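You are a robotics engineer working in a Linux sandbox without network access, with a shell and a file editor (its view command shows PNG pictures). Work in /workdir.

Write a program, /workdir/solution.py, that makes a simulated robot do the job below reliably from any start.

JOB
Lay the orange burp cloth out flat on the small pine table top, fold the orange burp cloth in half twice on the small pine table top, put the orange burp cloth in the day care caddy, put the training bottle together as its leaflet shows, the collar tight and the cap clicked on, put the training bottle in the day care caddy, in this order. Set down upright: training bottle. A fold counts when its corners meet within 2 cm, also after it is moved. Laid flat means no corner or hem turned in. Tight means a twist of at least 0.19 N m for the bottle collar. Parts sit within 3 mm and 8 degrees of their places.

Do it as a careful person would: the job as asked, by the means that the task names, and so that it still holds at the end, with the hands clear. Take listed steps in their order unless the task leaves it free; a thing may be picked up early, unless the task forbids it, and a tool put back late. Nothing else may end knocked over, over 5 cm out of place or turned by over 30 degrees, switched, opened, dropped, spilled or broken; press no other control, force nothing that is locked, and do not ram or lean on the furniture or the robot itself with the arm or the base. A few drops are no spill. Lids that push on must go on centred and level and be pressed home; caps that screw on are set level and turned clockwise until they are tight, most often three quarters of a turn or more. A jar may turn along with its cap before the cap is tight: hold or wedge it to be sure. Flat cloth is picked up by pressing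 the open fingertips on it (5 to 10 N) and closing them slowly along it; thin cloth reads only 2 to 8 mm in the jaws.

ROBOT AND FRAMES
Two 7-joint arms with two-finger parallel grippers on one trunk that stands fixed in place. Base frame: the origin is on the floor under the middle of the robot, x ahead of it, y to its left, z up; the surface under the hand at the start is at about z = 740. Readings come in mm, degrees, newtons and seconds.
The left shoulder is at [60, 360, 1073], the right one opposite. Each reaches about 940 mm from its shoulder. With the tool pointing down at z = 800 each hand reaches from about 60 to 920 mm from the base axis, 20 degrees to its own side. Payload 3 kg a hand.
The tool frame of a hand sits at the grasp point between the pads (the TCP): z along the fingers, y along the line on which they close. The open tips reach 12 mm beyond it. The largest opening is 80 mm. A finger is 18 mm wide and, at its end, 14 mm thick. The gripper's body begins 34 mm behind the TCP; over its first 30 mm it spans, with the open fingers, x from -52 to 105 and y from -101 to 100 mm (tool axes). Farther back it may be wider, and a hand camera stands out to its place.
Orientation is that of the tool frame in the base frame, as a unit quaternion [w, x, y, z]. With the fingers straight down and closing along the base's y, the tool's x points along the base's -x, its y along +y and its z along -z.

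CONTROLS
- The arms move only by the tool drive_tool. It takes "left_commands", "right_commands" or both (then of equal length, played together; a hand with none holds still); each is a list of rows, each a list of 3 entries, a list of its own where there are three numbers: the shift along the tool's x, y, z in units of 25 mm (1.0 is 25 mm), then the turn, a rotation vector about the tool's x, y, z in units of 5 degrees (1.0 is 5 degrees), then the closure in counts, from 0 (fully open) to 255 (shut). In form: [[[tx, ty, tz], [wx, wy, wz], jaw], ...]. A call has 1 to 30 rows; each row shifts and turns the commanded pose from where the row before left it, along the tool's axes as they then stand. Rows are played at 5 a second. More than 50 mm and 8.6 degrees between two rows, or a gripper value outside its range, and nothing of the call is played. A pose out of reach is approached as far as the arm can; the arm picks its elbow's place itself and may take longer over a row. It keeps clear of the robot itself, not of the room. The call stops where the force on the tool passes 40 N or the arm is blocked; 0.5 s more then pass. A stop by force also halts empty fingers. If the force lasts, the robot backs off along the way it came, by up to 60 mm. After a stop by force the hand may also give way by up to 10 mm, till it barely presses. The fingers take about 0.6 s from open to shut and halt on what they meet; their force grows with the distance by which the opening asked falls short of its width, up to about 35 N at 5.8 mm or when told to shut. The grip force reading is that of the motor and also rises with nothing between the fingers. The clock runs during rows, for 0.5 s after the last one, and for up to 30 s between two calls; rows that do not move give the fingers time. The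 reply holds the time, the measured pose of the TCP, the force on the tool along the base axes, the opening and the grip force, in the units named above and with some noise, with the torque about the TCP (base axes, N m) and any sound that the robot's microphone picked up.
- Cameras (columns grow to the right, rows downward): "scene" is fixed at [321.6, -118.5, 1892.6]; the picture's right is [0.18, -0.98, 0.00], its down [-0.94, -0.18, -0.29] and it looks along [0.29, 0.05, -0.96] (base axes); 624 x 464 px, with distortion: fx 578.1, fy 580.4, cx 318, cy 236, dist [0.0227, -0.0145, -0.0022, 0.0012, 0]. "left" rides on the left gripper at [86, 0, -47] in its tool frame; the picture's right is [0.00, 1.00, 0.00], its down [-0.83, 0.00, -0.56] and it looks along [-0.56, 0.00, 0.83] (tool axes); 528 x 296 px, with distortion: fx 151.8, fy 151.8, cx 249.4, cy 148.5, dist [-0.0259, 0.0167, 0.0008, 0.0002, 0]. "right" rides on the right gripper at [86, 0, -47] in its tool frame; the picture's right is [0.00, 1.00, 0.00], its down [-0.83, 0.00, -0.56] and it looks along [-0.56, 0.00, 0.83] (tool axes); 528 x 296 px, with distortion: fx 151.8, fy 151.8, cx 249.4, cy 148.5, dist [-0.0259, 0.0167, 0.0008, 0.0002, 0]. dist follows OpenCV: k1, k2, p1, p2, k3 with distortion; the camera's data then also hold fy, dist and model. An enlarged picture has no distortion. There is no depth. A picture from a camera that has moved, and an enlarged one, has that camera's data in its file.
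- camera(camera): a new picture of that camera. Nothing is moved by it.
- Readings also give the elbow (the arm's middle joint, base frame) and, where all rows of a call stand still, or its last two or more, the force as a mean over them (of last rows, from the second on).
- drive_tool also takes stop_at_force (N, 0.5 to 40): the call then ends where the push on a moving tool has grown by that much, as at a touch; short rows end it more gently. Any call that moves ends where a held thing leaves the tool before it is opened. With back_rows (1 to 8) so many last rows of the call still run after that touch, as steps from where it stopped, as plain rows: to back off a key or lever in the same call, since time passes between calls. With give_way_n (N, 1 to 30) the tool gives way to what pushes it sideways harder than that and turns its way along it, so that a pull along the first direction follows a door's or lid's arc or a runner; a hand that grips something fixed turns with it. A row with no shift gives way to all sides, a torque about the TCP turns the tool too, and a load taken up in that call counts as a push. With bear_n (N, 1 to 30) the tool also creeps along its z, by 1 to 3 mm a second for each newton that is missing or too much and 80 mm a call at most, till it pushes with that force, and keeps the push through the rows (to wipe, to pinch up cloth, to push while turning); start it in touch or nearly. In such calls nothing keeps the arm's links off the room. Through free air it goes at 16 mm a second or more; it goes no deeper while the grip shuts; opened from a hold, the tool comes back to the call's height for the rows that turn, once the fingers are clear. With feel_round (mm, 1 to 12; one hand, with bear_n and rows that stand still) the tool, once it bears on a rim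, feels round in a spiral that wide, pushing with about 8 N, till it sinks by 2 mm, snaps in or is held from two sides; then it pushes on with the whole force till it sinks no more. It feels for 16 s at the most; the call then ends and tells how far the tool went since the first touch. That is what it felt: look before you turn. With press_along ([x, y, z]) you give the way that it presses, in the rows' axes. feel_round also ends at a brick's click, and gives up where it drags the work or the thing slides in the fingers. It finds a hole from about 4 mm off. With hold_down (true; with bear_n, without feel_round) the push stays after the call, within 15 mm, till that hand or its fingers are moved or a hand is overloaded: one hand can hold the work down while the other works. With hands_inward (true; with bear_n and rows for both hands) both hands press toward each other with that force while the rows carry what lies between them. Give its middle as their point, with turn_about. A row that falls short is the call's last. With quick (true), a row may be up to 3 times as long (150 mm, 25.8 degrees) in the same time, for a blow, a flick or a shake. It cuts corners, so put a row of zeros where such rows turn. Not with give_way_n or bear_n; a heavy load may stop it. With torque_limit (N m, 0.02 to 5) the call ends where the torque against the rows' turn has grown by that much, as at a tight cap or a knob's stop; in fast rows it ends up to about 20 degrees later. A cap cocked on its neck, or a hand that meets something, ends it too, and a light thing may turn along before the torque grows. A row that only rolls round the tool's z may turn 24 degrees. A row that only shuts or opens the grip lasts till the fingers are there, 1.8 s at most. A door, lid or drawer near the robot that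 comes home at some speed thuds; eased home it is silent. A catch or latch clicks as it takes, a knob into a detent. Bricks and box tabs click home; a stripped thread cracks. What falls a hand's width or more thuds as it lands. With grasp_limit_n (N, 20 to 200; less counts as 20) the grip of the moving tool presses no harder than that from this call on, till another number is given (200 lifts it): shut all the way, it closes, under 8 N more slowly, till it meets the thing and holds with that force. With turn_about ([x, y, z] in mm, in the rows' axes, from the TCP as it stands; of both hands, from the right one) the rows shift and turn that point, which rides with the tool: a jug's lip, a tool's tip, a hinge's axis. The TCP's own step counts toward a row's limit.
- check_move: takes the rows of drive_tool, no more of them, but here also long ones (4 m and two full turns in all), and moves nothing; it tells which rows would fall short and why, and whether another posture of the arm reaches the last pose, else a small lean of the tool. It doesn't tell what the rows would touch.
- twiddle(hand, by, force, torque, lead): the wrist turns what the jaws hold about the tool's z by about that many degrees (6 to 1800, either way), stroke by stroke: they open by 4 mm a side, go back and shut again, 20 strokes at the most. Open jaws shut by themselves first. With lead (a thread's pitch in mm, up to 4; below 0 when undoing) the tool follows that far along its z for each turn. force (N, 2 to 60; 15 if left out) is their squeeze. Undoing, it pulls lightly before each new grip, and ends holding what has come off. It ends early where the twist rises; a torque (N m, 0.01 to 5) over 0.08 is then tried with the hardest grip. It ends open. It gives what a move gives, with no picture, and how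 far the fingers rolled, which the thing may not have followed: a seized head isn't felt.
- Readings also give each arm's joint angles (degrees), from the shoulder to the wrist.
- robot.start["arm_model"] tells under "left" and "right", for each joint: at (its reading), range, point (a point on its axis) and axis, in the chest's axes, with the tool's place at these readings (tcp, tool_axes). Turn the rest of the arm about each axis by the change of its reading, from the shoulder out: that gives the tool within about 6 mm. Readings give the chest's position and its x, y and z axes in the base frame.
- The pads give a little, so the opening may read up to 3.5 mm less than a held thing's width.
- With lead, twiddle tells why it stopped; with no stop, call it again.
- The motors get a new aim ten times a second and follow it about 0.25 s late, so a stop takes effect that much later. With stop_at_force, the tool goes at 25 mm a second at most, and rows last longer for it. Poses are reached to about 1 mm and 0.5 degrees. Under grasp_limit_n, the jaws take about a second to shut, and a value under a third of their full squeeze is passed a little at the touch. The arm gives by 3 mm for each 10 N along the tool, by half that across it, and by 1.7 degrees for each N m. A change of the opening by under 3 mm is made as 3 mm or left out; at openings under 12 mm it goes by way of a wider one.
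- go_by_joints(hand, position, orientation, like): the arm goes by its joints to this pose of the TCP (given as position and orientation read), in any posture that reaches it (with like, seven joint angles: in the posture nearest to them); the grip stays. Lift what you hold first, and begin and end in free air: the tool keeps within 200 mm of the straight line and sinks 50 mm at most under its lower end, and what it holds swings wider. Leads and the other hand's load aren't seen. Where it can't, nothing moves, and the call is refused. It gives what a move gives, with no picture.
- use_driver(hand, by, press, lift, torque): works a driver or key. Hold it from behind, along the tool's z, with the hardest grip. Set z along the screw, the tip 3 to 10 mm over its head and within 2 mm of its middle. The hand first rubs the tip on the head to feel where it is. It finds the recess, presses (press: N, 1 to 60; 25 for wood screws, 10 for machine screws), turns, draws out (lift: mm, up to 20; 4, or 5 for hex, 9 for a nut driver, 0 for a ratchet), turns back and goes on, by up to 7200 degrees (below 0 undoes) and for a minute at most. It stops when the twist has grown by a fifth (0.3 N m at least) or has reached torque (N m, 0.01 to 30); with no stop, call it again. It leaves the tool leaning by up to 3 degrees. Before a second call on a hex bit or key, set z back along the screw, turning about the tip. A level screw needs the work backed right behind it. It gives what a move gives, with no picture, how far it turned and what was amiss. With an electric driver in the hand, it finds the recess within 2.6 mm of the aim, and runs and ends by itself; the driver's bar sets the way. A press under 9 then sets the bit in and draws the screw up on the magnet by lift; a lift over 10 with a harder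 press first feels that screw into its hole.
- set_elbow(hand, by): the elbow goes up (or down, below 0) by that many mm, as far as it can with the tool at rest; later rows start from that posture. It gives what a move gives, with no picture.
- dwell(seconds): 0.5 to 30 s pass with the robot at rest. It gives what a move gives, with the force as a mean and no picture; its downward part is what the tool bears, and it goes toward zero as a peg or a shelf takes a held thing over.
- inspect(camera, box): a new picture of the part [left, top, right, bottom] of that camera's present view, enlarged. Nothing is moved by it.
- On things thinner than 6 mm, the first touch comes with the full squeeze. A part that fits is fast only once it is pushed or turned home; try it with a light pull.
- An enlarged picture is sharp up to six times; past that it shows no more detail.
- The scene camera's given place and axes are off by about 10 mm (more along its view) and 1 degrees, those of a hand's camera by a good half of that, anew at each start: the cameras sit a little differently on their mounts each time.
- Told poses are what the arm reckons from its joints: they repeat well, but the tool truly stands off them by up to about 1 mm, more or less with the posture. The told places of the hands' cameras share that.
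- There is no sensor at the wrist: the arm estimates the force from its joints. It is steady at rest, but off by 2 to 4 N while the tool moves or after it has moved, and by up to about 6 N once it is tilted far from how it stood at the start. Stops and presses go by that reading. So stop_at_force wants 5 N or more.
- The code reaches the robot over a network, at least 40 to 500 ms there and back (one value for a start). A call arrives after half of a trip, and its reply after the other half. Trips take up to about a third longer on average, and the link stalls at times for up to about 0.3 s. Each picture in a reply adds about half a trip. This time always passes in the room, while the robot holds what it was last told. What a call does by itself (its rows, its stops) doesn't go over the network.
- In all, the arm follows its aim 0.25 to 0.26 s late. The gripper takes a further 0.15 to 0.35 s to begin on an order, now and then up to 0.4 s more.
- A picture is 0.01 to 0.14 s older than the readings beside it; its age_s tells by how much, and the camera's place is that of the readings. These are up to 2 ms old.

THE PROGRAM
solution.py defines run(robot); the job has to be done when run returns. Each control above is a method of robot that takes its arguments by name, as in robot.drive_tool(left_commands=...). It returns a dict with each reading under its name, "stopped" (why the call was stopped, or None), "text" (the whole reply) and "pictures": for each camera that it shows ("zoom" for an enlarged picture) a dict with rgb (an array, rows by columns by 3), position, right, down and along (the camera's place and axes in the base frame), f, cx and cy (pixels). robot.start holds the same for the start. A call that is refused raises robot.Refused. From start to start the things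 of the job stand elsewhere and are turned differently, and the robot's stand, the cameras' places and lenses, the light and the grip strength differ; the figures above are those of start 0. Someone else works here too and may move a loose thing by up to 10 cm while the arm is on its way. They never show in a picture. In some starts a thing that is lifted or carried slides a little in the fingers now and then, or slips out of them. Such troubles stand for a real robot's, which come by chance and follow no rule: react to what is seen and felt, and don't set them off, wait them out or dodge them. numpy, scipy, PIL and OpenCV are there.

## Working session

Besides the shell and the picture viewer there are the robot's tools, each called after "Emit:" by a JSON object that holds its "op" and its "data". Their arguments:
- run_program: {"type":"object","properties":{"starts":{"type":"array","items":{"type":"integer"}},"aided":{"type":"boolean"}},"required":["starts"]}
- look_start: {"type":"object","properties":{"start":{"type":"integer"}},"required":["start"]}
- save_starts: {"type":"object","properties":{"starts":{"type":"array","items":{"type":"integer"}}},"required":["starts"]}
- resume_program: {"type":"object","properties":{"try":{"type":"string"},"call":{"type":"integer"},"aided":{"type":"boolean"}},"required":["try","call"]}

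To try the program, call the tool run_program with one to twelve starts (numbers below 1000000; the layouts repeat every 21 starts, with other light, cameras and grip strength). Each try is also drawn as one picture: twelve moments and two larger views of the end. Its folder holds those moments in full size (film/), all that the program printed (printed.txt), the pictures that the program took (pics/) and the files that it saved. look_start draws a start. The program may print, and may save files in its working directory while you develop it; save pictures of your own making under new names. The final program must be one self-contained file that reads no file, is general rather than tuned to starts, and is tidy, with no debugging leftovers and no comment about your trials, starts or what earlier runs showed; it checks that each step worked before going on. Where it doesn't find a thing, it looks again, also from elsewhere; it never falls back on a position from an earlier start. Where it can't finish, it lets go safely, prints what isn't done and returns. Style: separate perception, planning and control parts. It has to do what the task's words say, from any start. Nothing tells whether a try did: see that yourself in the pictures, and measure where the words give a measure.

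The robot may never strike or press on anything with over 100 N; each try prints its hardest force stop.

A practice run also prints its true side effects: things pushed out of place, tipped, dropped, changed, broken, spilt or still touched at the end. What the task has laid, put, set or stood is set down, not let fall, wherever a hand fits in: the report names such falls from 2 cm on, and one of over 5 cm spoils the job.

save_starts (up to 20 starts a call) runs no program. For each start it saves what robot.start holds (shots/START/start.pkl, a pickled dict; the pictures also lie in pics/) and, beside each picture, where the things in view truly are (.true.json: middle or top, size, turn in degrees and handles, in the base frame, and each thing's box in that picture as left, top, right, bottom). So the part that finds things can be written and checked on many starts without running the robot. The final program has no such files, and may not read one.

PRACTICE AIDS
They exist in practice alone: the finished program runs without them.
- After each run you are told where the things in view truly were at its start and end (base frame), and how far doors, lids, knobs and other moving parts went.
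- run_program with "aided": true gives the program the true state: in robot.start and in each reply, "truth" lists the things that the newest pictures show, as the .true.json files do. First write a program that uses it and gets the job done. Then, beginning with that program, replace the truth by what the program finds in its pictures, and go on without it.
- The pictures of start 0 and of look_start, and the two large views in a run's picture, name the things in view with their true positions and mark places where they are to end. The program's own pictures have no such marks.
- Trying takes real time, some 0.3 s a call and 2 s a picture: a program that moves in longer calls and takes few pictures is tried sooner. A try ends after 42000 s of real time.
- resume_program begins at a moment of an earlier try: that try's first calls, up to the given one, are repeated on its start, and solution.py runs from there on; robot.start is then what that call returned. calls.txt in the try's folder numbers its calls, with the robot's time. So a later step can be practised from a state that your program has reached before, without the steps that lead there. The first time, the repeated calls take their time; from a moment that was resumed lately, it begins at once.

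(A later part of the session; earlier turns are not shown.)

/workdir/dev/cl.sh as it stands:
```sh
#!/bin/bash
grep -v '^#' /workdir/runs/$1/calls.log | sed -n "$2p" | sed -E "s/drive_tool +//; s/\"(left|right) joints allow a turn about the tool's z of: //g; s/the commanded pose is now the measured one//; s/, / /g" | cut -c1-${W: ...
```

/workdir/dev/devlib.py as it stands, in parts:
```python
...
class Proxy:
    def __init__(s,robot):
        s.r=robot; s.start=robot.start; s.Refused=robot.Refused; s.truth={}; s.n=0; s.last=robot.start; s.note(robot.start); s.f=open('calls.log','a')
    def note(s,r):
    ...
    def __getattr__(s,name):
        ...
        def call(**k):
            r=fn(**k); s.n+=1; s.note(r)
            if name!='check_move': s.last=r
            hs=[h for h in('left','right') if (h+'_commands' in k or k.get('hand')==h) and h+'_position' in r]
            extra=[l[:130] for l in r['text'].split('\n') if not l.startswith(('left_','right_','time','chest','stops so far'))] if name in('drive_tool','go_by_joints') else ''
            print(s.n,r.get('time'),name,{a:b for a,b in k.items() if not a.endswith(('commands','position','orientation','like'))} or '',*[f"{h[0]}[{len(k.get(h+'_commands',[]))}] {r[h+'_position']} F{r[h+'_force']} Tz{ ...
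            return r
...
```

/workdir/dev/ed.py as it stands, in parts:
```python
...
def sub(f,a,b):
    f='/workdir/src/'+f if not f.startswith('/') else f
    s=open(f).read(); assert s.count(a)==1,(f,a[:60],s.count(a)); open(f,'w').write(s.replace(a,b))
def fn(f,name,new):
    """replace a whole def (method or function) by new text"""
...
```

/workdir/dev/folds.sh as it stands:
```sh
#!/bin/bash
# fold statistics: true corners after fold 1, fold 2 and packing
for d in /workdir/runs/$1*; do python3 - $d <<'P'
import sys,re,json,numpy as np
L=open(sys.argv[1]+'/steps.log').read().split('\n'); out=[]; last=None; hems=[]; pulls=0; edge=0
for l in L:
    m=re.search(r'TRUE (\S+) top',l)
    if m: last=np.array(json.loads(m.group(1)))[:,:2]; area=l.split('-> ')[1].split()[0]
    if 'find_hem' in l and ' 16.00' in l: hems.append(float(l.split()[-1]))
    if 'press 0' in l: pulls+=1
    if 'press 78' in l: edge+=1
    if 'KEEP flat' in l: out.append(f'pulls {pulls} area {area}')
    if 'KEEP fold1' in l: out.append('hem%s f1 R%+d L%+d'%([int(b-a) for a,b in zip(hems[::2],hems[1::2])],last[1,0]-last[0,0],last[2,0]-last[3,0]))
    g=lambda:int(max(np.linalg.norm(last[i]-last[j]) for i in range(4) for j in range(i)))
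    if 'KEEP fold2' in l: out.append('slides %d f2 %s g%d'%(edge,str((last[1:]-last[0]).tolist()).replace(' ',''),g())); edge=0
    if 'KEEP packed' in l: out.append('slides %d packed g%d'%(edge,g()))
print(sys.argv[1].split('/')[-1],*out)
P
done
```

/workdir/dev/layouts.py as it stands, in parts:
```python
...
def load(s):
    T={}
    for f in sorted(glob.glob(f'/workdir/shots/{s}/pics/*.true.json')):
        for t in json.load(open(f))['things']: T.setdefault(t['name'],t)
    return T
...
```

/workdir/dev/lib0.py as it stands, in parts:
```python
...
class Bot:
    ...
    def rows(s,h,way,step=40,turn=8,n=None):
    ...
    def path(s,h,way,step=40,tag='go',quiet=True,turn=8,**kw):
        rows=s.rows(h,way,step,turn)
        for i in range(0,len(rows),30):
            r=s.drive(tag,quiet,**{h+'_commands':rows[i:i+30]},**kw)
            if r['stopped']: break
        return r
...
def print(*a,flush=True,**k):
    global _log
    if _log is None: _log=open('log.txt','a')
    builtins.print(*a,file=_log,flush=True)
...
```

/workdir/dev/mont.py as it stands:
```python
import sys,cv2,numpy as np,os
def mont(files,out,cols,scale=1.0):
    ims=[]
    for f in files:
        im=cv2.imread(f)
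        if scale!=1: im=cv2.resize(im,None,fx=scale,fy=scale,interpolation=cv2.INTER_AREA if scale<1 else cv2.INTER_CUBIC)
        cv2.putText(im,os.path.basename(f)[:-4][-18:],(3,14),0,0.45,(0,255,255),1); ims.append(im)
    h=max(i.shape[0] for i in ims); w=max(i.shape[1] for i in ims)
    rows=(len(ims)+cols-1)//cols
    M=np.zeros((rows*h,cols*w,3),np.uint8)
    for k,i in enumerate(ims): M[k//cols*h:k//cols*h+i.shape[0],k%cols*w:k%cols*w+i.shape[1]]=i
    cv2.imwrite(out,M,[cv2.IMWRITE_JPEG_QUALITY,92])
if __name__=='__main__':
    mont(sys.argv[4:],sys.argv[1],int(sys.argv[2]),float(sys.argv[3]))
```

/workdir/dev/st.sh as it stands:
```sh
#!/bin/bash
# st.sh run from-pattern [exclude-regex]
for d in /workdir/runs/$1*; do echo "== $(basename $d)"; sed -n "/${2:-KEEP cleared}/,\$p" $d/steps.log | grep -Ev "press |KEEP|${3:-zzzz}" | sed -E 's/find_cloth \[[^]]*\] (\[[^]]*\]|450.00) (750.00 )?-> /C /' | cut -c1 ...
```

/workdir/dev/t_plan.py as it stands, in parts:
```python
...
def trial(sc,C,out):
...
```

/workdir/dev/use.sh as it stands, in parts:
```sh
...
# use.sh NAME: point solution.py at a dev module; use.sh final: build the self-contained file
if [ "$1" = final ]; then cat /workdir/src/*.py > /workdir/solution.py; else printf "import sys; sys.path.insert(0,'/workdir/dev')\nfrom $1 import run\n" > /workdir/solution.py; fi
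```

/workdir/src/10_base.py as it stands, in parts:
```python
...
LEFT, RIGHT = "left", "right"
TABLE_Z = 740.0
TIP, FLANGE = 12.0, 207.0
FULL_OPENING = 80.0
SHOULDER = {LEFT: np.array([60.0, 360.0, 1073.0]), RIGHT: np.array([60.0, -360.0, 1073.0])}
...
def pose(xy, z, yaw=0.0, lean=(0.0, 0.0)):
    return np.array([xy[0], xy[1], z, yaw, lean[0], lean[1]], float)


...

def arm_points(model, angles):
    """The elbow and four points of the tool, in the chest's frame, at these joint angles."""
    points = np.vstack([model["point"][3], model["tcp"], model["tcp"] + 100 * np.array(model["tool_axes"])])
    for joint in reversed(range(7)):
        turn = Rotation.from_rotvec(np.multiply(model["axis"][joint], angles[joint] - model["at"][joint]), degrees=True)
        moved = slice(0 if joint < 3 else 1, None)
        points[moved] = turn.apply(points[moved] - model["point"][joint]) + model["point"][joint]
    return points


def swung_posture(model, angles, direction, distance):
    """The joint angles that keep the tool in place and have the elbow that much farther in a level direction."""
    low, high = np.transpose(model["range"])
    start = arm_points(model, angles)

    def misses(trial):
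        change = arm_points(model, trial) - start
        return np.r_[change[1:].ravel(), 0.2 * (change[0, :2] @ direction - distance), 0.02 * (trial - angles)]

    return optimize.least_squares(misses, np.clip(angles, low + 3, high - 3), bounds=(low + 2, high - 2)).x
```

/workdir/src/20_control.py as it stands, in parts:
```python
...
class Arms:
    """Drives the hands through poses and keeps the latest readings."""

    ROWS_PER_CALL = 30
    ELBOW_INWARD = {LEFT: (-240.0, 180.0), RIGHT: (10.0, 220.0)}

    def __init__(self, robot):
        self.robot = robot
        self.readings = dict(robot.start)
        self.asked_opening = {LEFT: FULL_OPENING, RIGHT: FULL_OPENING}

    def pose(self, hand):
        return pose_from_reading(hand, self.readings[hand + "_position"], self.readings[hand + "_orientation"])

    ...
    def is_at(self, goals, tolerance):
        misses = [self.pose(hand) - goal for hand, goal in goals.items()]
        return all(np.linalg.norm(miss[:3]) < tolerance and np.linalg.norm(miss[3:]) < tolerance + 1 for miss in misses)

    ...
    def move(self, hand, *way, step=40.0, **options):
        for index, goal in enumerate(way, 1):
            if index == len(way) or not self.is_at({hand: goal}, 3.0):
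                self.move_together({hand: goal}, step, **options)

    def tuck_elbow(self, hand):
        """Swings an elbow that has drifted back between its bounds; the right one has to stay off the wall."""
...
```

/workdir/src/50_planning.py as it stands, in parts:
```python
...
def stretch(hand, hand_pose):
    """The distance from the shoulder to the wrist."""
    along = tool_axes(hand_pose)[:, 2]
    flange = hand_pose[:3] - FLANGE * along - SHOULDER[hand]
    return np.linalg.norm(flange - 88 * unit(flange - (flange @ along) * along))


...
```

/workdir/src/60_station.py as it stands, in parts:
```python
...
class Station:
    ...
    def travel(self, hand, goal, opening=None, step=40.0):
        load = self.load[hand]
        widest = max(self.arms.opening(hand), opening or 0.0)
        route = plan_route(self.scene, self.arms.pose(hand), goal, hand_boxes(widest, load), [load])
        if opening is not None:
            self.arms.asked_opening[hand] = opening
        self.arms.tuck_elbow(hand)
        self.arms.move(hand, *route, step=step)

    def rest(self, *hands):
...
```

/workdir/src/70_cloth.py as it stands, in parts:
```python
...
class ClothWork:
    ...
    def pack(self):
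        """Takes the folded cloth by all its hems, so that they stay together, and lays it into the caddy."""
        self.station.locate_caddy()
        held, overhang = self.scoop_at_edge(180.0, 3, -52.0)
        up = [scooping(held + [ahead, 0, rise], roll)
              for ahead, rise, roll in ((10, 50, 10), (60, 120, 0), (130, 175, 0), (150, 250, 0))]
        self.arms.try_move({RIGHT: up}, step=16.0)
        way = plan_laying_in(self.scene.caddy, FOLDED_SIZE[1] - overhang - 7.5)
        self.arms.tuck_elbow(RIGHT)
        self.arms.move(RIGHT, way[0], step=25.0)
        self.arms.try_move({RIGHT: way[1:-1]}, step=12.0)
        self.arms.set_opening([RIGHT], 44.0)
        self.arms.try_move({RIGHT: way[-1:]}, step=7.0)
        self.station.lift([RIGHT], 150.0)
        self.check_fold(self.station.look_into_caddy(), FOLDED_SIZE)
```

```bash
cd /workdir; python - <<'E'
import sys; sys.path.insert(0,'/workdir/dev')
from ed import *
fn('20_control.py','tuck_elbow','''
    def straighten_right_arm(self, twist=-5.0):
        """Undoes, high in the air, the twist that the upper arm gathers and that would swing the elbow at the wall."""
        angles = self.readings["right_joint angles"]
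        if self.pose(RIGHT)[2] > 930 and abs(angles[2] - twist) > 12:
            like = twisted_posture(self.robot.start["arm_model"][RIGHT], angles, twist)
            with suppress(self.robot.Refused):
                self.readings.update(self.robot.go_by_joints(hand=RIGHT, position=self.readings["right_position"],
                                                             orientation=self.readings["right_orientation"], like=like))
''')
sub('20_control.py',"    ELBOW_INWARD = {LEFT: (-240.0, 180.0), RIGHT: (10.0, 220.0)}\n","")
fn('10_base.py','arm_points','''
def tool_points(model, angles):
    """The TCP and a point on each of the tool's axes, in the chest's frame, at these joint angles."""
    points = np.vstack([model["tcp"], model["tcp"] + 100 * np.array(model["tool_axes"])])
    for angle, at, axis, point in reversed(list(zip(angles, model["at"], model["axis"], model["point"]))):
        points = Rotation.from_rotvec(np.multiply(axis, angle - at), degrees=True).apply(points - point) + point
    return points
''')
fn('10_base.py','swung_posture','''
def twisted_posture(model, angles, twist):
    """The joint angles that keep the tool in place and have the third joint as near to twist as they can."""
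    low, high = np.transpose(model["range"])
    start = tool_points(model, angles)
    guess = np.clip(angles + (twist - angles[2]) * np.array([-1, 0, 1, 0, 0, 0, 0]), low + 3, high - 3)
    return optimize.least_squares(lambda trial: np.r_[(tool_points(model, trial) - start).ravel(), trial[2] - twist],
                                  guess, bounds=(low + 2, high - 2)).x.tolist()
''')
sub('10_base.py',"TIP, FLANGE = 12.0, 207.0\n","TIP = 12.0\n")
sub('50_planning.py',"hand_pose[:3] - FLANGE * along","hand_pose[:3] - 207 * along")
sub('60_station.py','''        self.arms.tuck_elbow(hand)
        self.arms.move(hand, *route, step=step)
''','''        if hand == RIGHT:
            self.arms.straighten_right_arm()
            for waypoint in route[:-1]:
                if not self.arms.is_at({hand: waypoint}, 3.0):
                    self.arms.move(hand, waypoint, step=step)
                    self.arms.straighten_right_arm()
            route = route[-1:]
        self.arms.move(hand, *route, step=step)
''')
sub('70_cloth.py',"self.arms.tuck_elbow(RIGHT)","self.arms.straighten_right_arm(-15.0)")
sub('/workdir/dev/devlib.py',''' E{[int(v) for v in r[h+'_elbow']]}"''',''' E{[int(v) for v in r[h+'_elbow']]}"+(" J%s"%[round(v) for v in r[h+'_joint angles']] if h=='right' else '')''')
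sub('/workdir/dev/devlib.py',"            hs=[","            if name in('drive_tool','go_by_joints'): pickle.dump((s.n,name,k,{a:b for a,b in r.items() if a not in('pictures','truth')}),s.g); s.g.flush()\n            hs=[")
sub('/workdir/dev/devlib.py',"s.f=open('calls.log','a')","s.f=open('calls.log','a'); s.g=open('moves.pk','ab')")
E
dev/use.sh whole; W=170 dev/st.sh 103_start228 | sed -E 's/Box\[[^]]*\]//' | cut -c1-190 | head -24; dev/cl.sh 103_start228 88,96
```

```text
== 103_start228
81 C 0.592 [359.8 244.7]-16.3 [[319,-168],[553,-231],[503,26],[273,87]] TRUE [[318,-171,741],[557,-235,745],[509,31,741],[269,91,742]] top 776 0.6 gaps [2
82 C 0.598 [362.7 248.1]-16.2 [[320,-169],[555,-234],[507,28],[272,89]] TRUE [[318,-171,741],[557,-235,745],[509,31,741],[269,91,742]] top 776 0.6 gaps [2
103 C None TRUE [[318,-173,741],[557,-235,745],[511,33,741],[270,91,742]] top 775 0.61 gaps [247, 248, 434]
107 C 0.598 [357.8 248.5]-15.5 [[320,-171],[553,-232],[505,28],[272,83]] TRUE [[318,-173,741],[557,-235,745],[511,33,741],[270,91,742]] top 775 0.61 gaps 
108 C 0.604 [351.9 257. ]-13.5 [[320,-172],[555,-235],[508,29],[272,88]] TRUE [[318,-173,741],[557,-235,745],[511,33,741],[270,91,742]] top 775 0.61 gaps 
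129 C 0.966 [276.5 375.1]-1.2 [[358,-240],[621,-248],[630,120],[357,127]] TRUE [[358,-244,741],[625,-250,741],[632,124,741],[353,129,741]] top 747 0.98 ga
150 C 0.966 [276. 375.]-1.2 [[359,-241],[622,-248],[630,120],[356,126]] TRUE [[358,-244,741],[625,-250,741],[632,123,741],[353,129,741]] top 747 0.98 gaps
171 C 0.967 [275.4 374.8]-0.6 [[357,-244],[622,-248],[628,120],[355,123]] TRUE [[356,-248,741],[625,-250,741],[630,124,741],[351,126,741]] top 747 0.98 ga
171 lay_flat -> None
183 pinch 48.00 -> True
184 find_hem [485.   90.6] 179.39 16.00 -> 101.09
184 find_hem [485.   90.6] -0.61 16.00 -> 121.27
184 pinched_evenly left -> False
194 C 0.927 [270.1 370.6]-0.3 [[359,-240],[623,-239],[616,116],[357,108]] TRUE [[354,-242,741],[627,-243,741],[623,124,741],[351,113,741]] top 752 0.97 ga
195 C 0.952 [273.6 373.6]-0.2 [[356,-241],[625,-243],[621,120],[355,110]] TRUE [[354,-242,741],[627,-243,741],[623,124,741],[351,113,741]] top 752 0.97 ga
217 C 0.983 [276.8 384.8]-0.5 [[355,-240],[624,-247],[624,125],[358,127]] TRUE [[355,-244,741],[628,-249,741],[625,127,741],[353,127,741]] top 745 1.0 gap
217 lay_flat -> None
229 pinch 48.00 -> True
230 find_hem [485.9  95.2] 179.47 16.00 -> 110.95
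230 find_hem [485.9  95.2] -0.53 16.00 -> 119.59
230 pinched_evenly left -> True
231 find_hem [ 485.3 -214. ] 179.47 16.00 -> 112.83
231 find_hem [ 485.3 -214. ] -0.53 16.00 -> 118.95
88 None camera {'camera': 'left'} 
89 151.5 l[3] [487.5 7.0 788.3] F[-1.2 0.5 0.2] Tz-0.13 w0.0 g32.3 E[263 250 1304] r[3] [338.6 -148.5 791.2] F[-0.6 0.3 -0.2] Tz0.12 w0.0 g32.0 E[43 -154 1325] [[150.0 -70.0]" [210.0 -170.0]"]
90 153.0 l[3] [487.3 7.3 765.1] F[-0.9 -0.2 -0.1] Tz-0.15 w0.0 g32.2 E[272 241 1290] r[3] [339.4 -150.0 766.9] F[-0.8 -0.3 -1.5] Tz0.18 w0.0 g31.5 E[59 -138 1312] [[150.0 -70.0]" [210.0 -180.0]"]
91 156.0 {'stop_at_force': 5.0} r[20] [338.7 -149.1 755.4] F[-1.0 1.7 0.4] Tz0.14 w0.0 g32.3 E[65 -130 1304] [[210.0 -180.0]" "stopped in row 10 (right hand): the force on the tool changed by as much as was asked; the commanded pose now lies on the row's li"]
92 159.1 {'stop_at_force': 5.0} l[19] [487.6 6.9 753.8] F[-2.3 -0.5 0.8] Tz-0.22 w0.0 g32.5 E[278 238 1282] [[150.0 -60.0]" "stopped in row 11 (left hand): the force on the tool changed by as much as was asked; the commanded pose now lies on the row's lin"]
93 160.3 {'bear_n': 5} l[2] [487.7 7.1 753.6] F[-2.6 0.6 5.0] Tz-0.15 w0.0 g32.4 E[278 238 1282] r[2] [339.0 -149.4 755.1] F[-0.4 3.3 13.8] Tz0.15 w0.0 g31.8 E[65 -130 1305] [[150.0 -60.0]" [210.0 -180.0]"]
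94 161.5 {'bear_n': 5} l[26] [488.2 7.5 753.8] F[-0.7 0.0 1.1] Tz-0.17 w0.0 g32.1 E[278 238 1282] r[26] [339.6 -149.7 755.4] F[-2.7 -0.1 11.9] Tz0.16 w0.0 g32.3 E[65 -130 1305] [[150.0 -60.0]" [210.0 -180.0]" 'stopped in row 2 (right hand): the force on the to
95 162.8 l[2] [487.9 7.8 762.7] F[-0.1 -0.6 -1.3] Tz-0.2 w0.0 g32.7 E[275 242 1289] r[2] [339.6 -149.0 764.8] F[-0.5 0.2 0.0] Tz-0.01 w0.0 g31.4 E[61 -136 1312] [[150.0 -60.0]" [210.0 -180.0]"]
96 164.4 l[3] [487.7 7.7 851.7] F[0.2 -0.2 -0.8] Tz-0.27 w0.0 g32.4 E[231 269 1335] r[3] [339.1 -150.4 852.7] F[-0.4 0.6 -1.9] Tz0.1 w0.0 g31.7 E[7 -201 1353] [[150.0 -100.0]" [210.0 -170.0]"]
```

Emit:
{"op": "run_program", "data": {"starts": [212,228], "aided": true}}

```text
start 212: the program ran to its end; ended at 513 s after 322 calls; force stops 0; side effects: none; picture: runs/104_start212/film.png
truly, at the start (base frame, mm): orange burp cloth middle [690.0, 0.0, 751.0], its own corners [[612.0, -114.0, 741.0], [857.0, -139.0, 746.0], [768.0, 117.0, 741.0], [522.0, 138.0, 742.0]], 60% lying open; small pine table top top [810.0, -33.0, 740.0], turned 90.0 degrees; day caddy top [670.0, -345.0, 744.0], turned -90.0 degrees; training bottle middle [731.0, 284.0, 789.0], turned -76.0 degrees; name band middle [779.0, 173.0, 749.0], turned -108.0 degrees; handle ring middle [498.0, 272.0, 757.0], turned -50.0 degrees; air vent middle [686.0, 386.0, 751.0], turned -135.0 degrees; bottle nipple middle [822.0, 291.0, 758.0], turned -51.0 degrees; bottle collar middle [635.0, 175.0, 752.0], turned 114.0 degrees; travel cap middle [545.0, 410.0, 761.0], turned -78.0 degrees; day care caddy middle [670.0, -345.0, 770.0], turned -90.0 degrees; lemon bar middle [600.0, 532.0, 754.0], turned -89.0 degrees
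truly, at the end (base frame, mm): orange burp cloth middle [694.0, -344.0, 752.0], its own corners [[580.0, -284.0, 745.0], [579.0, -285.0, 745.0], [746.0, -268.0, 746.0], [594.0, -290.0, 756.0]], 29% lying open; small pine table top top [810.0, -33.0, 740.0], turned 90.0 degrees; day caddy top [670.0, -345.0, 744.0], turned -90.0 degrees; training bottle middle [783.0, 382.0, 789.0], turned -78.0 degrees; name band middle [742.0, 240.0, 749.0], turned -23.0 degrees; handle ring middle [498.0, 272.0, 757.0], turned -50.0 degrees; air vent middle [686.0, 386.0, 751.0], turned -135.0 degrees; bottle nipple middle [822.0, 291.0, 758.0], turned -51.0 degrees; bottle collar middle [633.0, 230.0, 752.0], turned 90.0 degrees; travel cap middle [545.0, 410.0, 761.0], turned -78.0 degrees; day care caddy middle [670.0, -345.0, 770.0], turned -90.0 degrees; lemon bar middle [600.0, 532.0, 754.0], turned -89.0 degrees
truly, parts that move: brown pizza box inner wall turns from 90 (shut) to 0 (open) degrees: -0 at the start, -0 to -0 on the way, -0 at the end
Stopped: the corners of the fold do not meet.
Not done: put the cloth in the caddy; put the bottle together; put the bottle in the caddy.

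start 228: the program ran to its end; ended at 531 s after 293 calls; force stops 0; side effects: none; picture: runs/104_start228/film.png
truly, at the start (base frame, mm): orange burp cloth middle [413.0, -72.0, 751.0], its own corners [[318.0, -171.0, 741.0], [557.0, -235.0, 745.0], [509.0, 31.0, 741.0], [269.0, 91.0, 742.0]], 60% lying open; small pine table top top [610.0, -82.0, 740.0], turned 90.0 degrees; day caddy top [470.0, -395.0, 744.0], turned -90.0 degrees; training bottle middle [541.0, 211.0, 789.0], turned -7.0 degrees; name band middle [765.0, 264.0, 749.0], turned -86.0 degrees; handle ring middle [308.0, 289.0, 757.0], turned 73.0 degrees; air vent middle [415.0, 147.0, 751.0], turned 150.0 degrees; bottle nipple middle [642.0, 163.0, 758.0], turned -101.0 degrees; bottle collar middle [315.0, 158.0, 752.0], turned -32.0 degrees; travel cap middle [793.0, 166.0, 761.0], turned 102.0 degrees; day care caddy middle [470.0, -395.0, 770.0], turned -90.0 degrees; chocolate chip blondie middle [510.0, 483.0, 754.0], turned -93.0 degrees; bottle leaflet middle [794.0, -157.0, 873.0], turned -96.0 degrees; lemon bar middle [400.0, 483.0, 754.0], turned -89.0 degrees; small baking sheet middle [455.0, 520.0, 746.0], turned -90.0 degrees; raspberry bar middle [510.0, 558.0, 754.0], turned -91.0 degrees
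truly, at the end (base frame, mm): orange burp cloth middle [483.0, -403.0, 746.0], its own corners [[394.0, -330.0, 745.0], [391.0, -338.0, 745.0], [395.0, -348.0, 748.0], [390.0, -345.0, 748.0]], 28% lying open; small pine table top top [610.0, -82.0, 740.0], turned 90.0 degrees; day caddy top [470.0, -395.0, 744.0], turned -90.0 degrees; training bottle middle [547.0, 269.0, 789.0], turned -11.0 degrees; name band middle [765.0, 264.0, 749.0], turned -86.0 degrees; handle ring middle [308.0, 289.0, 757.0], turned 73.0 degrees; air vent middle [415.0, 170.0, 751.0], turned 152.0 degrees; bottle nipple middle [642.0, 163.0, 758.0], turned -101.0 degrees; bottle collar middle [426.0, 340.0, 752.0], turned 13.0 degrees; travel cap middle [793.0, 166.0, 761.0], turned 102.0 degrees; day care caddy middle [470.0, -395.0, 770.0], turned -90.0 degrees; lemon bar middle [400.0, 483.0, 754.0], turned -89.0 degrees; chocolate chip blondie middle [510.0, 483.0, 754.0], turned -93.0 degrees; small baking sheet middle [455.0, 520.0, 746.0], turned -90.0 degrees; fudge brownie middle [400.0, 558.0, 754.0], turned -87.0 degrees; raspberry bar middle [510.0, 558.0, 754.0], turned -91.0 degrees
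Stopped: a hand did not get where it was sent (stopped in row 2 (right hand): the arm was blocked; the commanded pose is now the measured one).
Not done: put the cloth in the caddy; put the bottle together; put the bottle in the caddy.
```

```bash
cd /workdir; dev/folds.sh 104; for s in 212 228; do dev/st.sh 104_start$s "KEEP fold1" "can_follow|front_edge" | sed -E 's/ \[\[[-0-9,]*\],\[[-0-9,]*\],\[[-0-9,]*\],\[[-0-9,]*\]\] TRUE/ T/' | cut -c1-170 | tail -14; grep -c go_by runs/104_start$s/calls.log; grep -E "leant|blocked" runs/104_start$s/calls.log | cut -c1-260; done
```

```text
104_start212 pulls 2 area 0.971 pulls 3 area 0.983 hem[28, 11, 6] f1 R+3 L+3 slides 3 f2 [[1,2],[-8,7],[-6,4]] g10
104_start228 pulls 1 area 0.968 hem[8, 12] f1 R+15 L+3 slides 4 f2 [[7,11],[4,18],[7,14]] g18
253 find_hem [ 508.7 -103.6] 180.00 100.00 -> 72.69
253 turn_to_edge 90.00 -> 12.69
259 scoop -109.60 -> [ 456.2 -109.6  745. ]
269 C 0.260 Box[ 717.9 -104.3][192.4 145.4]1.9 T [[817,-171,741],[818,-169,741],[809,-164,744],[811,-167,743]] top 759 0.28 gaps [2, 4, 11]
269 fold_again -> None
274 find_caddy Box[808.7 -33.9][720. 935.]0.0 -> Box[ 665.9 -346.9][340. 210.]-0.1
292 C 0.261 Box[ 525.1 -108.5][192.9 144.9]-2.0 T [[436,-34,738],[435,-36,737],[444,-42,744],[442,-38,743]] top 755 0.27 gaps [2, 5, 13]
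295 find_hem [ 508.8 -108.5] 180.00 100.00 -> 75.92
295 turn_to_edge 180.00 -> 15.92
301 scoop -85.35 -> [456.3 -85.3 745. ]
314 C 0.273 Box[ 692.9 -341.4][228. 149.]0.0 T [[580,-284,745],[579,-285,745],[746,-268,746],[594,-290,756]] top 787 0.29 gaps [1, 154, 168]
314 ! pack the corners of the fold do not meet
314 > let_go
322 let_go -> None
8
212 C 0.499 Box[ 416.9 -109.6][387.3 145.3]-1.7 T [[602,-181,742],[609,-170,741],[238,-169,740],[238,-173,741]] top 757 0.51 gaps [13, 4, 371]
216 find_hem [ 309.7 -109.6] 180.00 100.00 -> 74.22
216 turn_to_edge 90.00 -> 14.22
226 scoop -116.96 -> [ 257.2 -117.   745. ]
236 C 0.271 Box[ 512.1 -106.5][193.2 155.8]1.1 T [[602,-181,742],[609,-170,741],[606,-163,744],[609,-167,744]] top 768 0.28 gaps [13, 5, 19]
236 fold_again -> None
241 find_caddy Box[609.7 -82.9][720. 935.]0.0 -> Box[ 468.5 -397.6][340. 210.]-0.4
261 C 0.274 Box[ 330.  -111.1][195.2 155.6]-2.4 T [[245,-31,741],[239,-40,740],[242,-49,745],[238,-45,744]] top 758 0.28 gaps [11, 6, 19]
266 find_hem [ 310.7 -111.1] 180.00 100.00 -> 75.80
266 turn_to_edge 180.00 -> 15.80
276 scoop -82.89 -> [258.2 -82.9 745. ]
285 ! pack a hand did not get where it was sent (stopped in row 2 (right hand): the arm was blocked; the commanded pose is now the measured one)
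285 > let_go
293 let_go -> None
14
285 519.1 drive_tool  r[2] [387.3, -379.7, 923.4] F[-0.1, -0.9, 0.1] Tz0.01 w80.0 g0.1 E[5, -442, 1384] J[27, -27, -37, 167, -26, 39, -75] ["right joints allow a turn about the tool's z of: [260.0, -160.0]", 'the right forearm leant on something, up to 16 N', 
# ! pack a hand did not get where it was sent (stopped in row 2 (right hand): the arm was blocked; the commanded pose is now the measured one)
286 520.4 drive_tool  l[2] [398.7, 380.6, 1099.4] F[-0.9, 0.1, -2.6] Tz-0.04 w14.0 g0.1 E[-73, 327, 1369] ["left joints allow a turn about the tool's z of: [170.0, -270.0]", 'the right forearm leant on something, up to 7 N']
287 521.4 drive_tool  l[1] [399.2, 381.0, 1099.9] F[-0.4, -0.1, -1.6] Tz-0.15 w14.0 g0.1 E[-73, 327, 1370] ["left joints allow a turn about the tool's z of: [170.0, -270.0]", 'the right forearm leant on something, up to 6 N']
288 523.5 drive_tool  r[2] [387.6, -379.9, 927.1] F[0.8, -0.5, -0.6] Tz0.16 w80.0 g0.0 E[3, -435, 1386] J[24, -27, -33, 167, -23, 39, -77] ["right joints allow a turn about the tool's z of: [260.0, -160.0]", 'the right forearm leant on something, up to 35 N', 
```

```bash
cd /workdir; cat > dev/emu.py <<'E'
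"""emulate the arm's choice of posture"""
from devlib import *
from scipy.spatial.transform import Rotation as Ro
M=pickle.load(open('/workdir/shots/2/start.pkl','rb'))['arm_model']['right']
AX=np.array(M['axis']); AX/=np.linalg.norm(AX,axis=1)[:,None]; PT=np.array(M['point']); AT=np.array(M['at']); RG=np.array(M['range'])
def fk(q):
    R=np.eye(3); t=np.zeros(3); ax=[]; pt=[]
    for i in range(7):
        ax.append(R@AX[i]); pt.append(R@PT[i]+t)
        r=Ro.from_rotvec(AX[i]*(q[i]-AT[i]),degrees=True).as_matrix()
        t=t+R@(PT[i]-r@PT[i]); R=R@r
    p=R@M['tcp']+t; ax=np.array(ax); pt=np.array(pt)
    J=np.r_[np.cross(ax,p-pt).T/1000,ax.T]
    return p,R@np.array(M['tool_axes']).T,J,pt+[0,0,1073]
def goto(q,p,R,W=np.ones(7),n=4):
    for _ in range(n):
        p0,R0,J,_=fk(q); e=np.r_[(p-p0)/1000,Ro.from_matrix(R@R0.T).as_rotvec()]
        q=q+np.degrees(W*(J.T@np.linalg.solve((J*W)@J.T+1e-6*np.eye(6),e)))
    return q
def moves(run):
    f=open(f'/workdir/runs/{run}/moves.pk','rb')
    while True:
        try: yield pickle.load(f)
        except EOFError: return
if __name__=='__main__':
  for run in sys.argv[1:]:
    last=None; rows=[]
    for n,name,k,r in moves(run):
        if 'right_commands' in k and last is not None and not r['stopped']:
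            q=np.array(last,float); p,R,_,_=fk(q)
            for s,w,_ in k['right_commands']:
                p=p+R@np.array(s)*25; R=R@Ro.from_rotvec(np.array(w)*5,degrees=True).as_matrix(); q=goto(q,p,R)
            t=np.array(r['right_joint angles'])
            if np.abs(t-last).max()>15: rows.append(f"{n} j1 {last[0]:.0f}->{t[0]:.0f} ({q[0]:.0f}) j2 {last[1]:.0f}->{t[1]:.0f} j3 {last[2]:.0f}->{t[2]:.0f} ({q[2]:.0f}) j7 {last[6]:.0f}->{t[6]:.0f} Ey {r['right_elbow'][1]:.0f}")
        last=r.get('right_joint angles',last)
    print(*rows[-45:],sep='\n')
E
cd dev; python emu.py 104_start228
```

```text
144 j1 34->16 (16) j2 28->30 j3 2->16 (16) j7 32->-30 Ey -275
147 j1 12->0 (-0) j2 26->10 j3 16->32 (32) j7 -33->-46 Ey -316
148 j1 0->-1 (-2) j2 10->-7 j3 32->35 (37) j7 -46->-59 Ey -313
150 j1 38->42 (42) j2 -6->7 j3 -4->3 (3) j7 -54->-34 Ey -275
153 j1 42->42 (43) j2 8->-3 j3 3->4 (3) j7 -34->-40 Ey -311
154 j1 42->30 (32) j2 -3->15 j3 4->-6 (-7) j7 -40->24 Ey -285
157 j1 30->33 (34) j2 16->-1 j3 -6->-3 (-4) j7 24->28 Ey -321
161 j1 33->54 (51) j2 -1->-18 j3 -3->8 (10) j7 28->-27 Ey -368
163 j1 63->63 (62) j2 -18->1 j3 -1->-2 (-2) j7 -25->-20 Ey -284
165 j1 63->48 (50) j2 1->2 j3 -2->-13 (-15) j7 -20->34 Ey -304
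174 j1 43->47 (48) j2 23->6 j3 -5->-12 (-12) j7 16->22 Ey -286
175 j1 47->46 (47) j2 6->-8 j3 -12->-11 (-13) j7 22->26 Ey -344
176 j1 46->51 (52) j2 -8->6 j3 -11->-4 (-6) j7 26->-34 Ey -273
179 j1 51->57 (58) j2 6->-7 j3 -4->4 (3) j7 -34->-22 Ey -322
182 j1 56->41 (43) j2 -1->-0 j3 4->-6 (-8) j7 -20->35 Ey -313
191 j1 42->45 (47) j2 23->7 j3 -5->-10 (-11) j7 24->29 Ey -286
192 j1 45->44 (46) j2 7->-7 j3 -10->-10 (-11) j7 29->32 Ey -341
193 j1 44->49 (50) j2 -7->6 j3 -10->-2 (-4) j7 32->-34 Ey -274
196 j1 48->55 (56) j2 7->-8 j3 -2->6 (5) j7 -34->-23 Ey -323
199 j1 54->39 (41) j2 -1->-0 j3 6->-4 (-6) j7 -20->35 Ey -314
208 j1 40->42 (44) j2 23->7 j3 -3->-7 (-8) j7 26->30 Ey -288
209 j1 42->42 (43) j2 7->-7 j3 -7->-7 (-8) j7 30->34 Ey -340
210 j1 42->46 (48) j2 -7->6 j3 -7->-0 (-2) j7 34->-34 Ey -276
213 j1 46->53 (54) j2 6->-7 j3 -0->8 (7) j7 -33->-22 Ey -321
217 j1 58->8 (44) j2 -0->-67 j3 2->92 (10) j7 -20->-69 Ey -322
224 j1 -4->-16 (-17) j2 -62->-66 j3 101->121 (121) j7 -79->-87 Ey -205
227 j1 -18->-90 (-89) j2 -68->-76 j3 122->111 (110) j7 -90->-109 Ey -46
234 j1 27->42 (43) j2 20->18 j3 -3->-2 (-3) j7 -67->-40 Ey -245
238 j1 42->18 (20) j2 10->3 j3 -1->-21 (-23) j7 -44->-2 Ey -358
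242 j1 2->17 (17) j2 3->-4 j3 -4->12 (12) j7 -2->28 Ey -326
244 j1 31->33 (31) j2 -4->17 j3 -2->-4 (-2) j7 29->28 Ey -271
250 j1 32->36 (35) j2 31->23 j3 -2->-0 (1) j7 27->21 Ey -242
251 j1 36->8 (10) j2 23->26 j3 -0->20 (19) j7 21->-68 Ey -303
252 j1 8->-1 (-1) j2 26->28 j3 20->28 (27) j7 -68->-105 Ey -327
255 j1 4->-28 (-33) j2 22->-6 j3 26->75 (80) j7 -95->-149 Ey -285
256 j1 -28->-7 (-8) j2 -6->-30 j3 75->54 (55) j7 -149->-162 Ey -281
258 j1 47->39 (39) j2 -19->-2 j3 -5->15 (15) j7 -135->-28 Ey -299
267 j1 61->52 (51) j2 -1->-18 j3 -1->5 (7) j7 -20->20 Ey -370
268 j1 52->46 (46) j2 -18->-5 j3 5->9 (10) j7 20->40 Ey -314
274 j1 45->44 (44) j2 -4->16 j3 7->7 (6) j7 29->63 Ey -237
277 j1 43->24 (29) j2 17->-12 j3 7->14 (9) j7 63->-55 Ey -336
279 j1 51->31 (34) j2 -12->4 j3 -13->-34 (-37) j7 -50->-94 Ey -352
280 j1 31->20 (18) j2 4->18 j3 -34->-14 (-13) j7 -94->-122 Ey -321
284 j1 19->28 (33) j2 12->-27 j3 -13->-37 (-44) j7 -122->-75 Ey -443
291 j1 2->3 (2) j2 -32->-42 j3 -6->-5 (-5) j7 -90->-90 Ey -374
```

```bash
cd /workdir; ls runs/104_start212/pics | tail -14 | grep png; W=150 dev/cl.sh 104_start212 299,313; cd runs/104_start212/pics; python /workdir/dev/mont.py /tmp/m.png 2 1.1 $(ls *zoom.png | tail -3)
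```

```text
292_zoom.png
309_zoom.png
315_right.png
318_right.png
334_zoom.png
337_zoom.png
358_zoom.png
299 469.3 r[4] [440.4 -84.6 768.1] F[-0.8 1.2 2.2] Tz-0.03 w79.7 g0.1 E[216 -209 1316] J[51 28 -20 134 -108 5 52] [[70.0 -330.0]"]
300 473.1 r[16] [487.2 -86.1 773.0] F[-2.6 2.7 2.0] Tz-0.2 w79.7 g0.0 E[227 -202 1305] J[52 31 -25 130 -94 1 36] [[80.0 -320.0]"]
301 475.7 {'grasp_limit_n': 200} r[10] [453.4 -84.5 759.6] F[4.7 -0.4 13.9] Tz0.0 w3.1 g30.0 E[223 -201 1306] J[51 30 -20 131 -112 5 56] [[70.0 -330.0
302 480.6 r[21] [607.7 -85.6 1001.3] F[-0.6 -1.4 0.0] Tz0.08 w2.7 g30.5 E[220 -314 1353] J[4 17 24 109 -8 57 -58] [[180.0 -180.0]"]
303 482.4 go_by_joints {'hand': 'right'} r[0] [607.7 -85.3 1001.3] F[-0.7 -1.4 0.0] Tz0.08 w2.7 g29.5 E[199 -272 1354] J[39 16 -13 109 5 57 -66] 
304 485.6 r[13] [802.1 -331.0 1010.1] F[-1.0 1.9 -1.4] Tz0.07 w2.7 g29.9 E[323 -324 1260] J[12 40 -15 69 11 72 -93] [[220.0 -120.0]"]
305 491.8 r[28] [623.5 -332.4 769.4] F[1.2 0.5 3.7] Tz-0.09 w2.9 g29.6 E[299 -304 1288] J[18 34 -13 122 18 26 -99] [[250.0 -160.0]"]
306 493.2 r[1] [624.4 -332.0 769.8] F[1.6 0.5 0.6] Tz-0.11 w43.6 g0.1 E[299 -303 1289] J[18 34 -14 122 17 25 -99] [[250.0 -160.0]"]
307 495.1 r[6] [584.2 -330.6 769.3] F[-2.2 -1.3 1.4] Tz0.0 w43.6 g0.0 E[283 -307 1306] J[18 30 -12 130 18 21 -100] [[250.0 -160.0]"]
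308 496.1 r[2] [583.6 -330.8 779.1] F[0.5 0.1 0.0] Tz-0.03 w43.6 g0.0 E[276 -308 1312] J[18 29 -13 130 17 22 -100] [[250.0 -160.0]"]
309 497.8 r[5] [585.1 -329.7 920.1] F[-0.8 -2.0 0.3] Tz-0.01 w43.6 g0.1 E[189 -333 1372] J[25 10 -21 132 6 39 -91] [[240.0 -120.0]"]
310 498.8 r[2] [584.3 -329.5 963.7] F[-0.5 0.9 -0.8] Tz-0.01 w79.6 g0.1 E[165 -345 1381] J[25 5 -22 130 2 45 -88] [[210.0 -120.0]"]
311 500.2 go_by_joints {'hand': 'right'} r[0] [584.4 -329.6 963.5] F[-2.4 1.1 -0.5] Tz-0.15 w79.6 g0.0 E[165 -349 1381] J[15 4 -12 130 1 45 -88] 
312 501.6 r[4] [716.8 -285.0 965.0] F[-0.5 -1.7 -0.4] Tz0.02 w79.6 g0.1 E[272 -291 1311] J[22 29 -13 95 -18 62 -70] [[230.0 -150.0]"]
313 502.4 r[1] [716.5 -284.6 963.4] F[0.1 0.6 -0.3] Tz-0.04 w79.6 g0.0 E[272 -292 1312] J[22 29 -12 96 -18 61 -70] [[230.0 -150.0]"]
```

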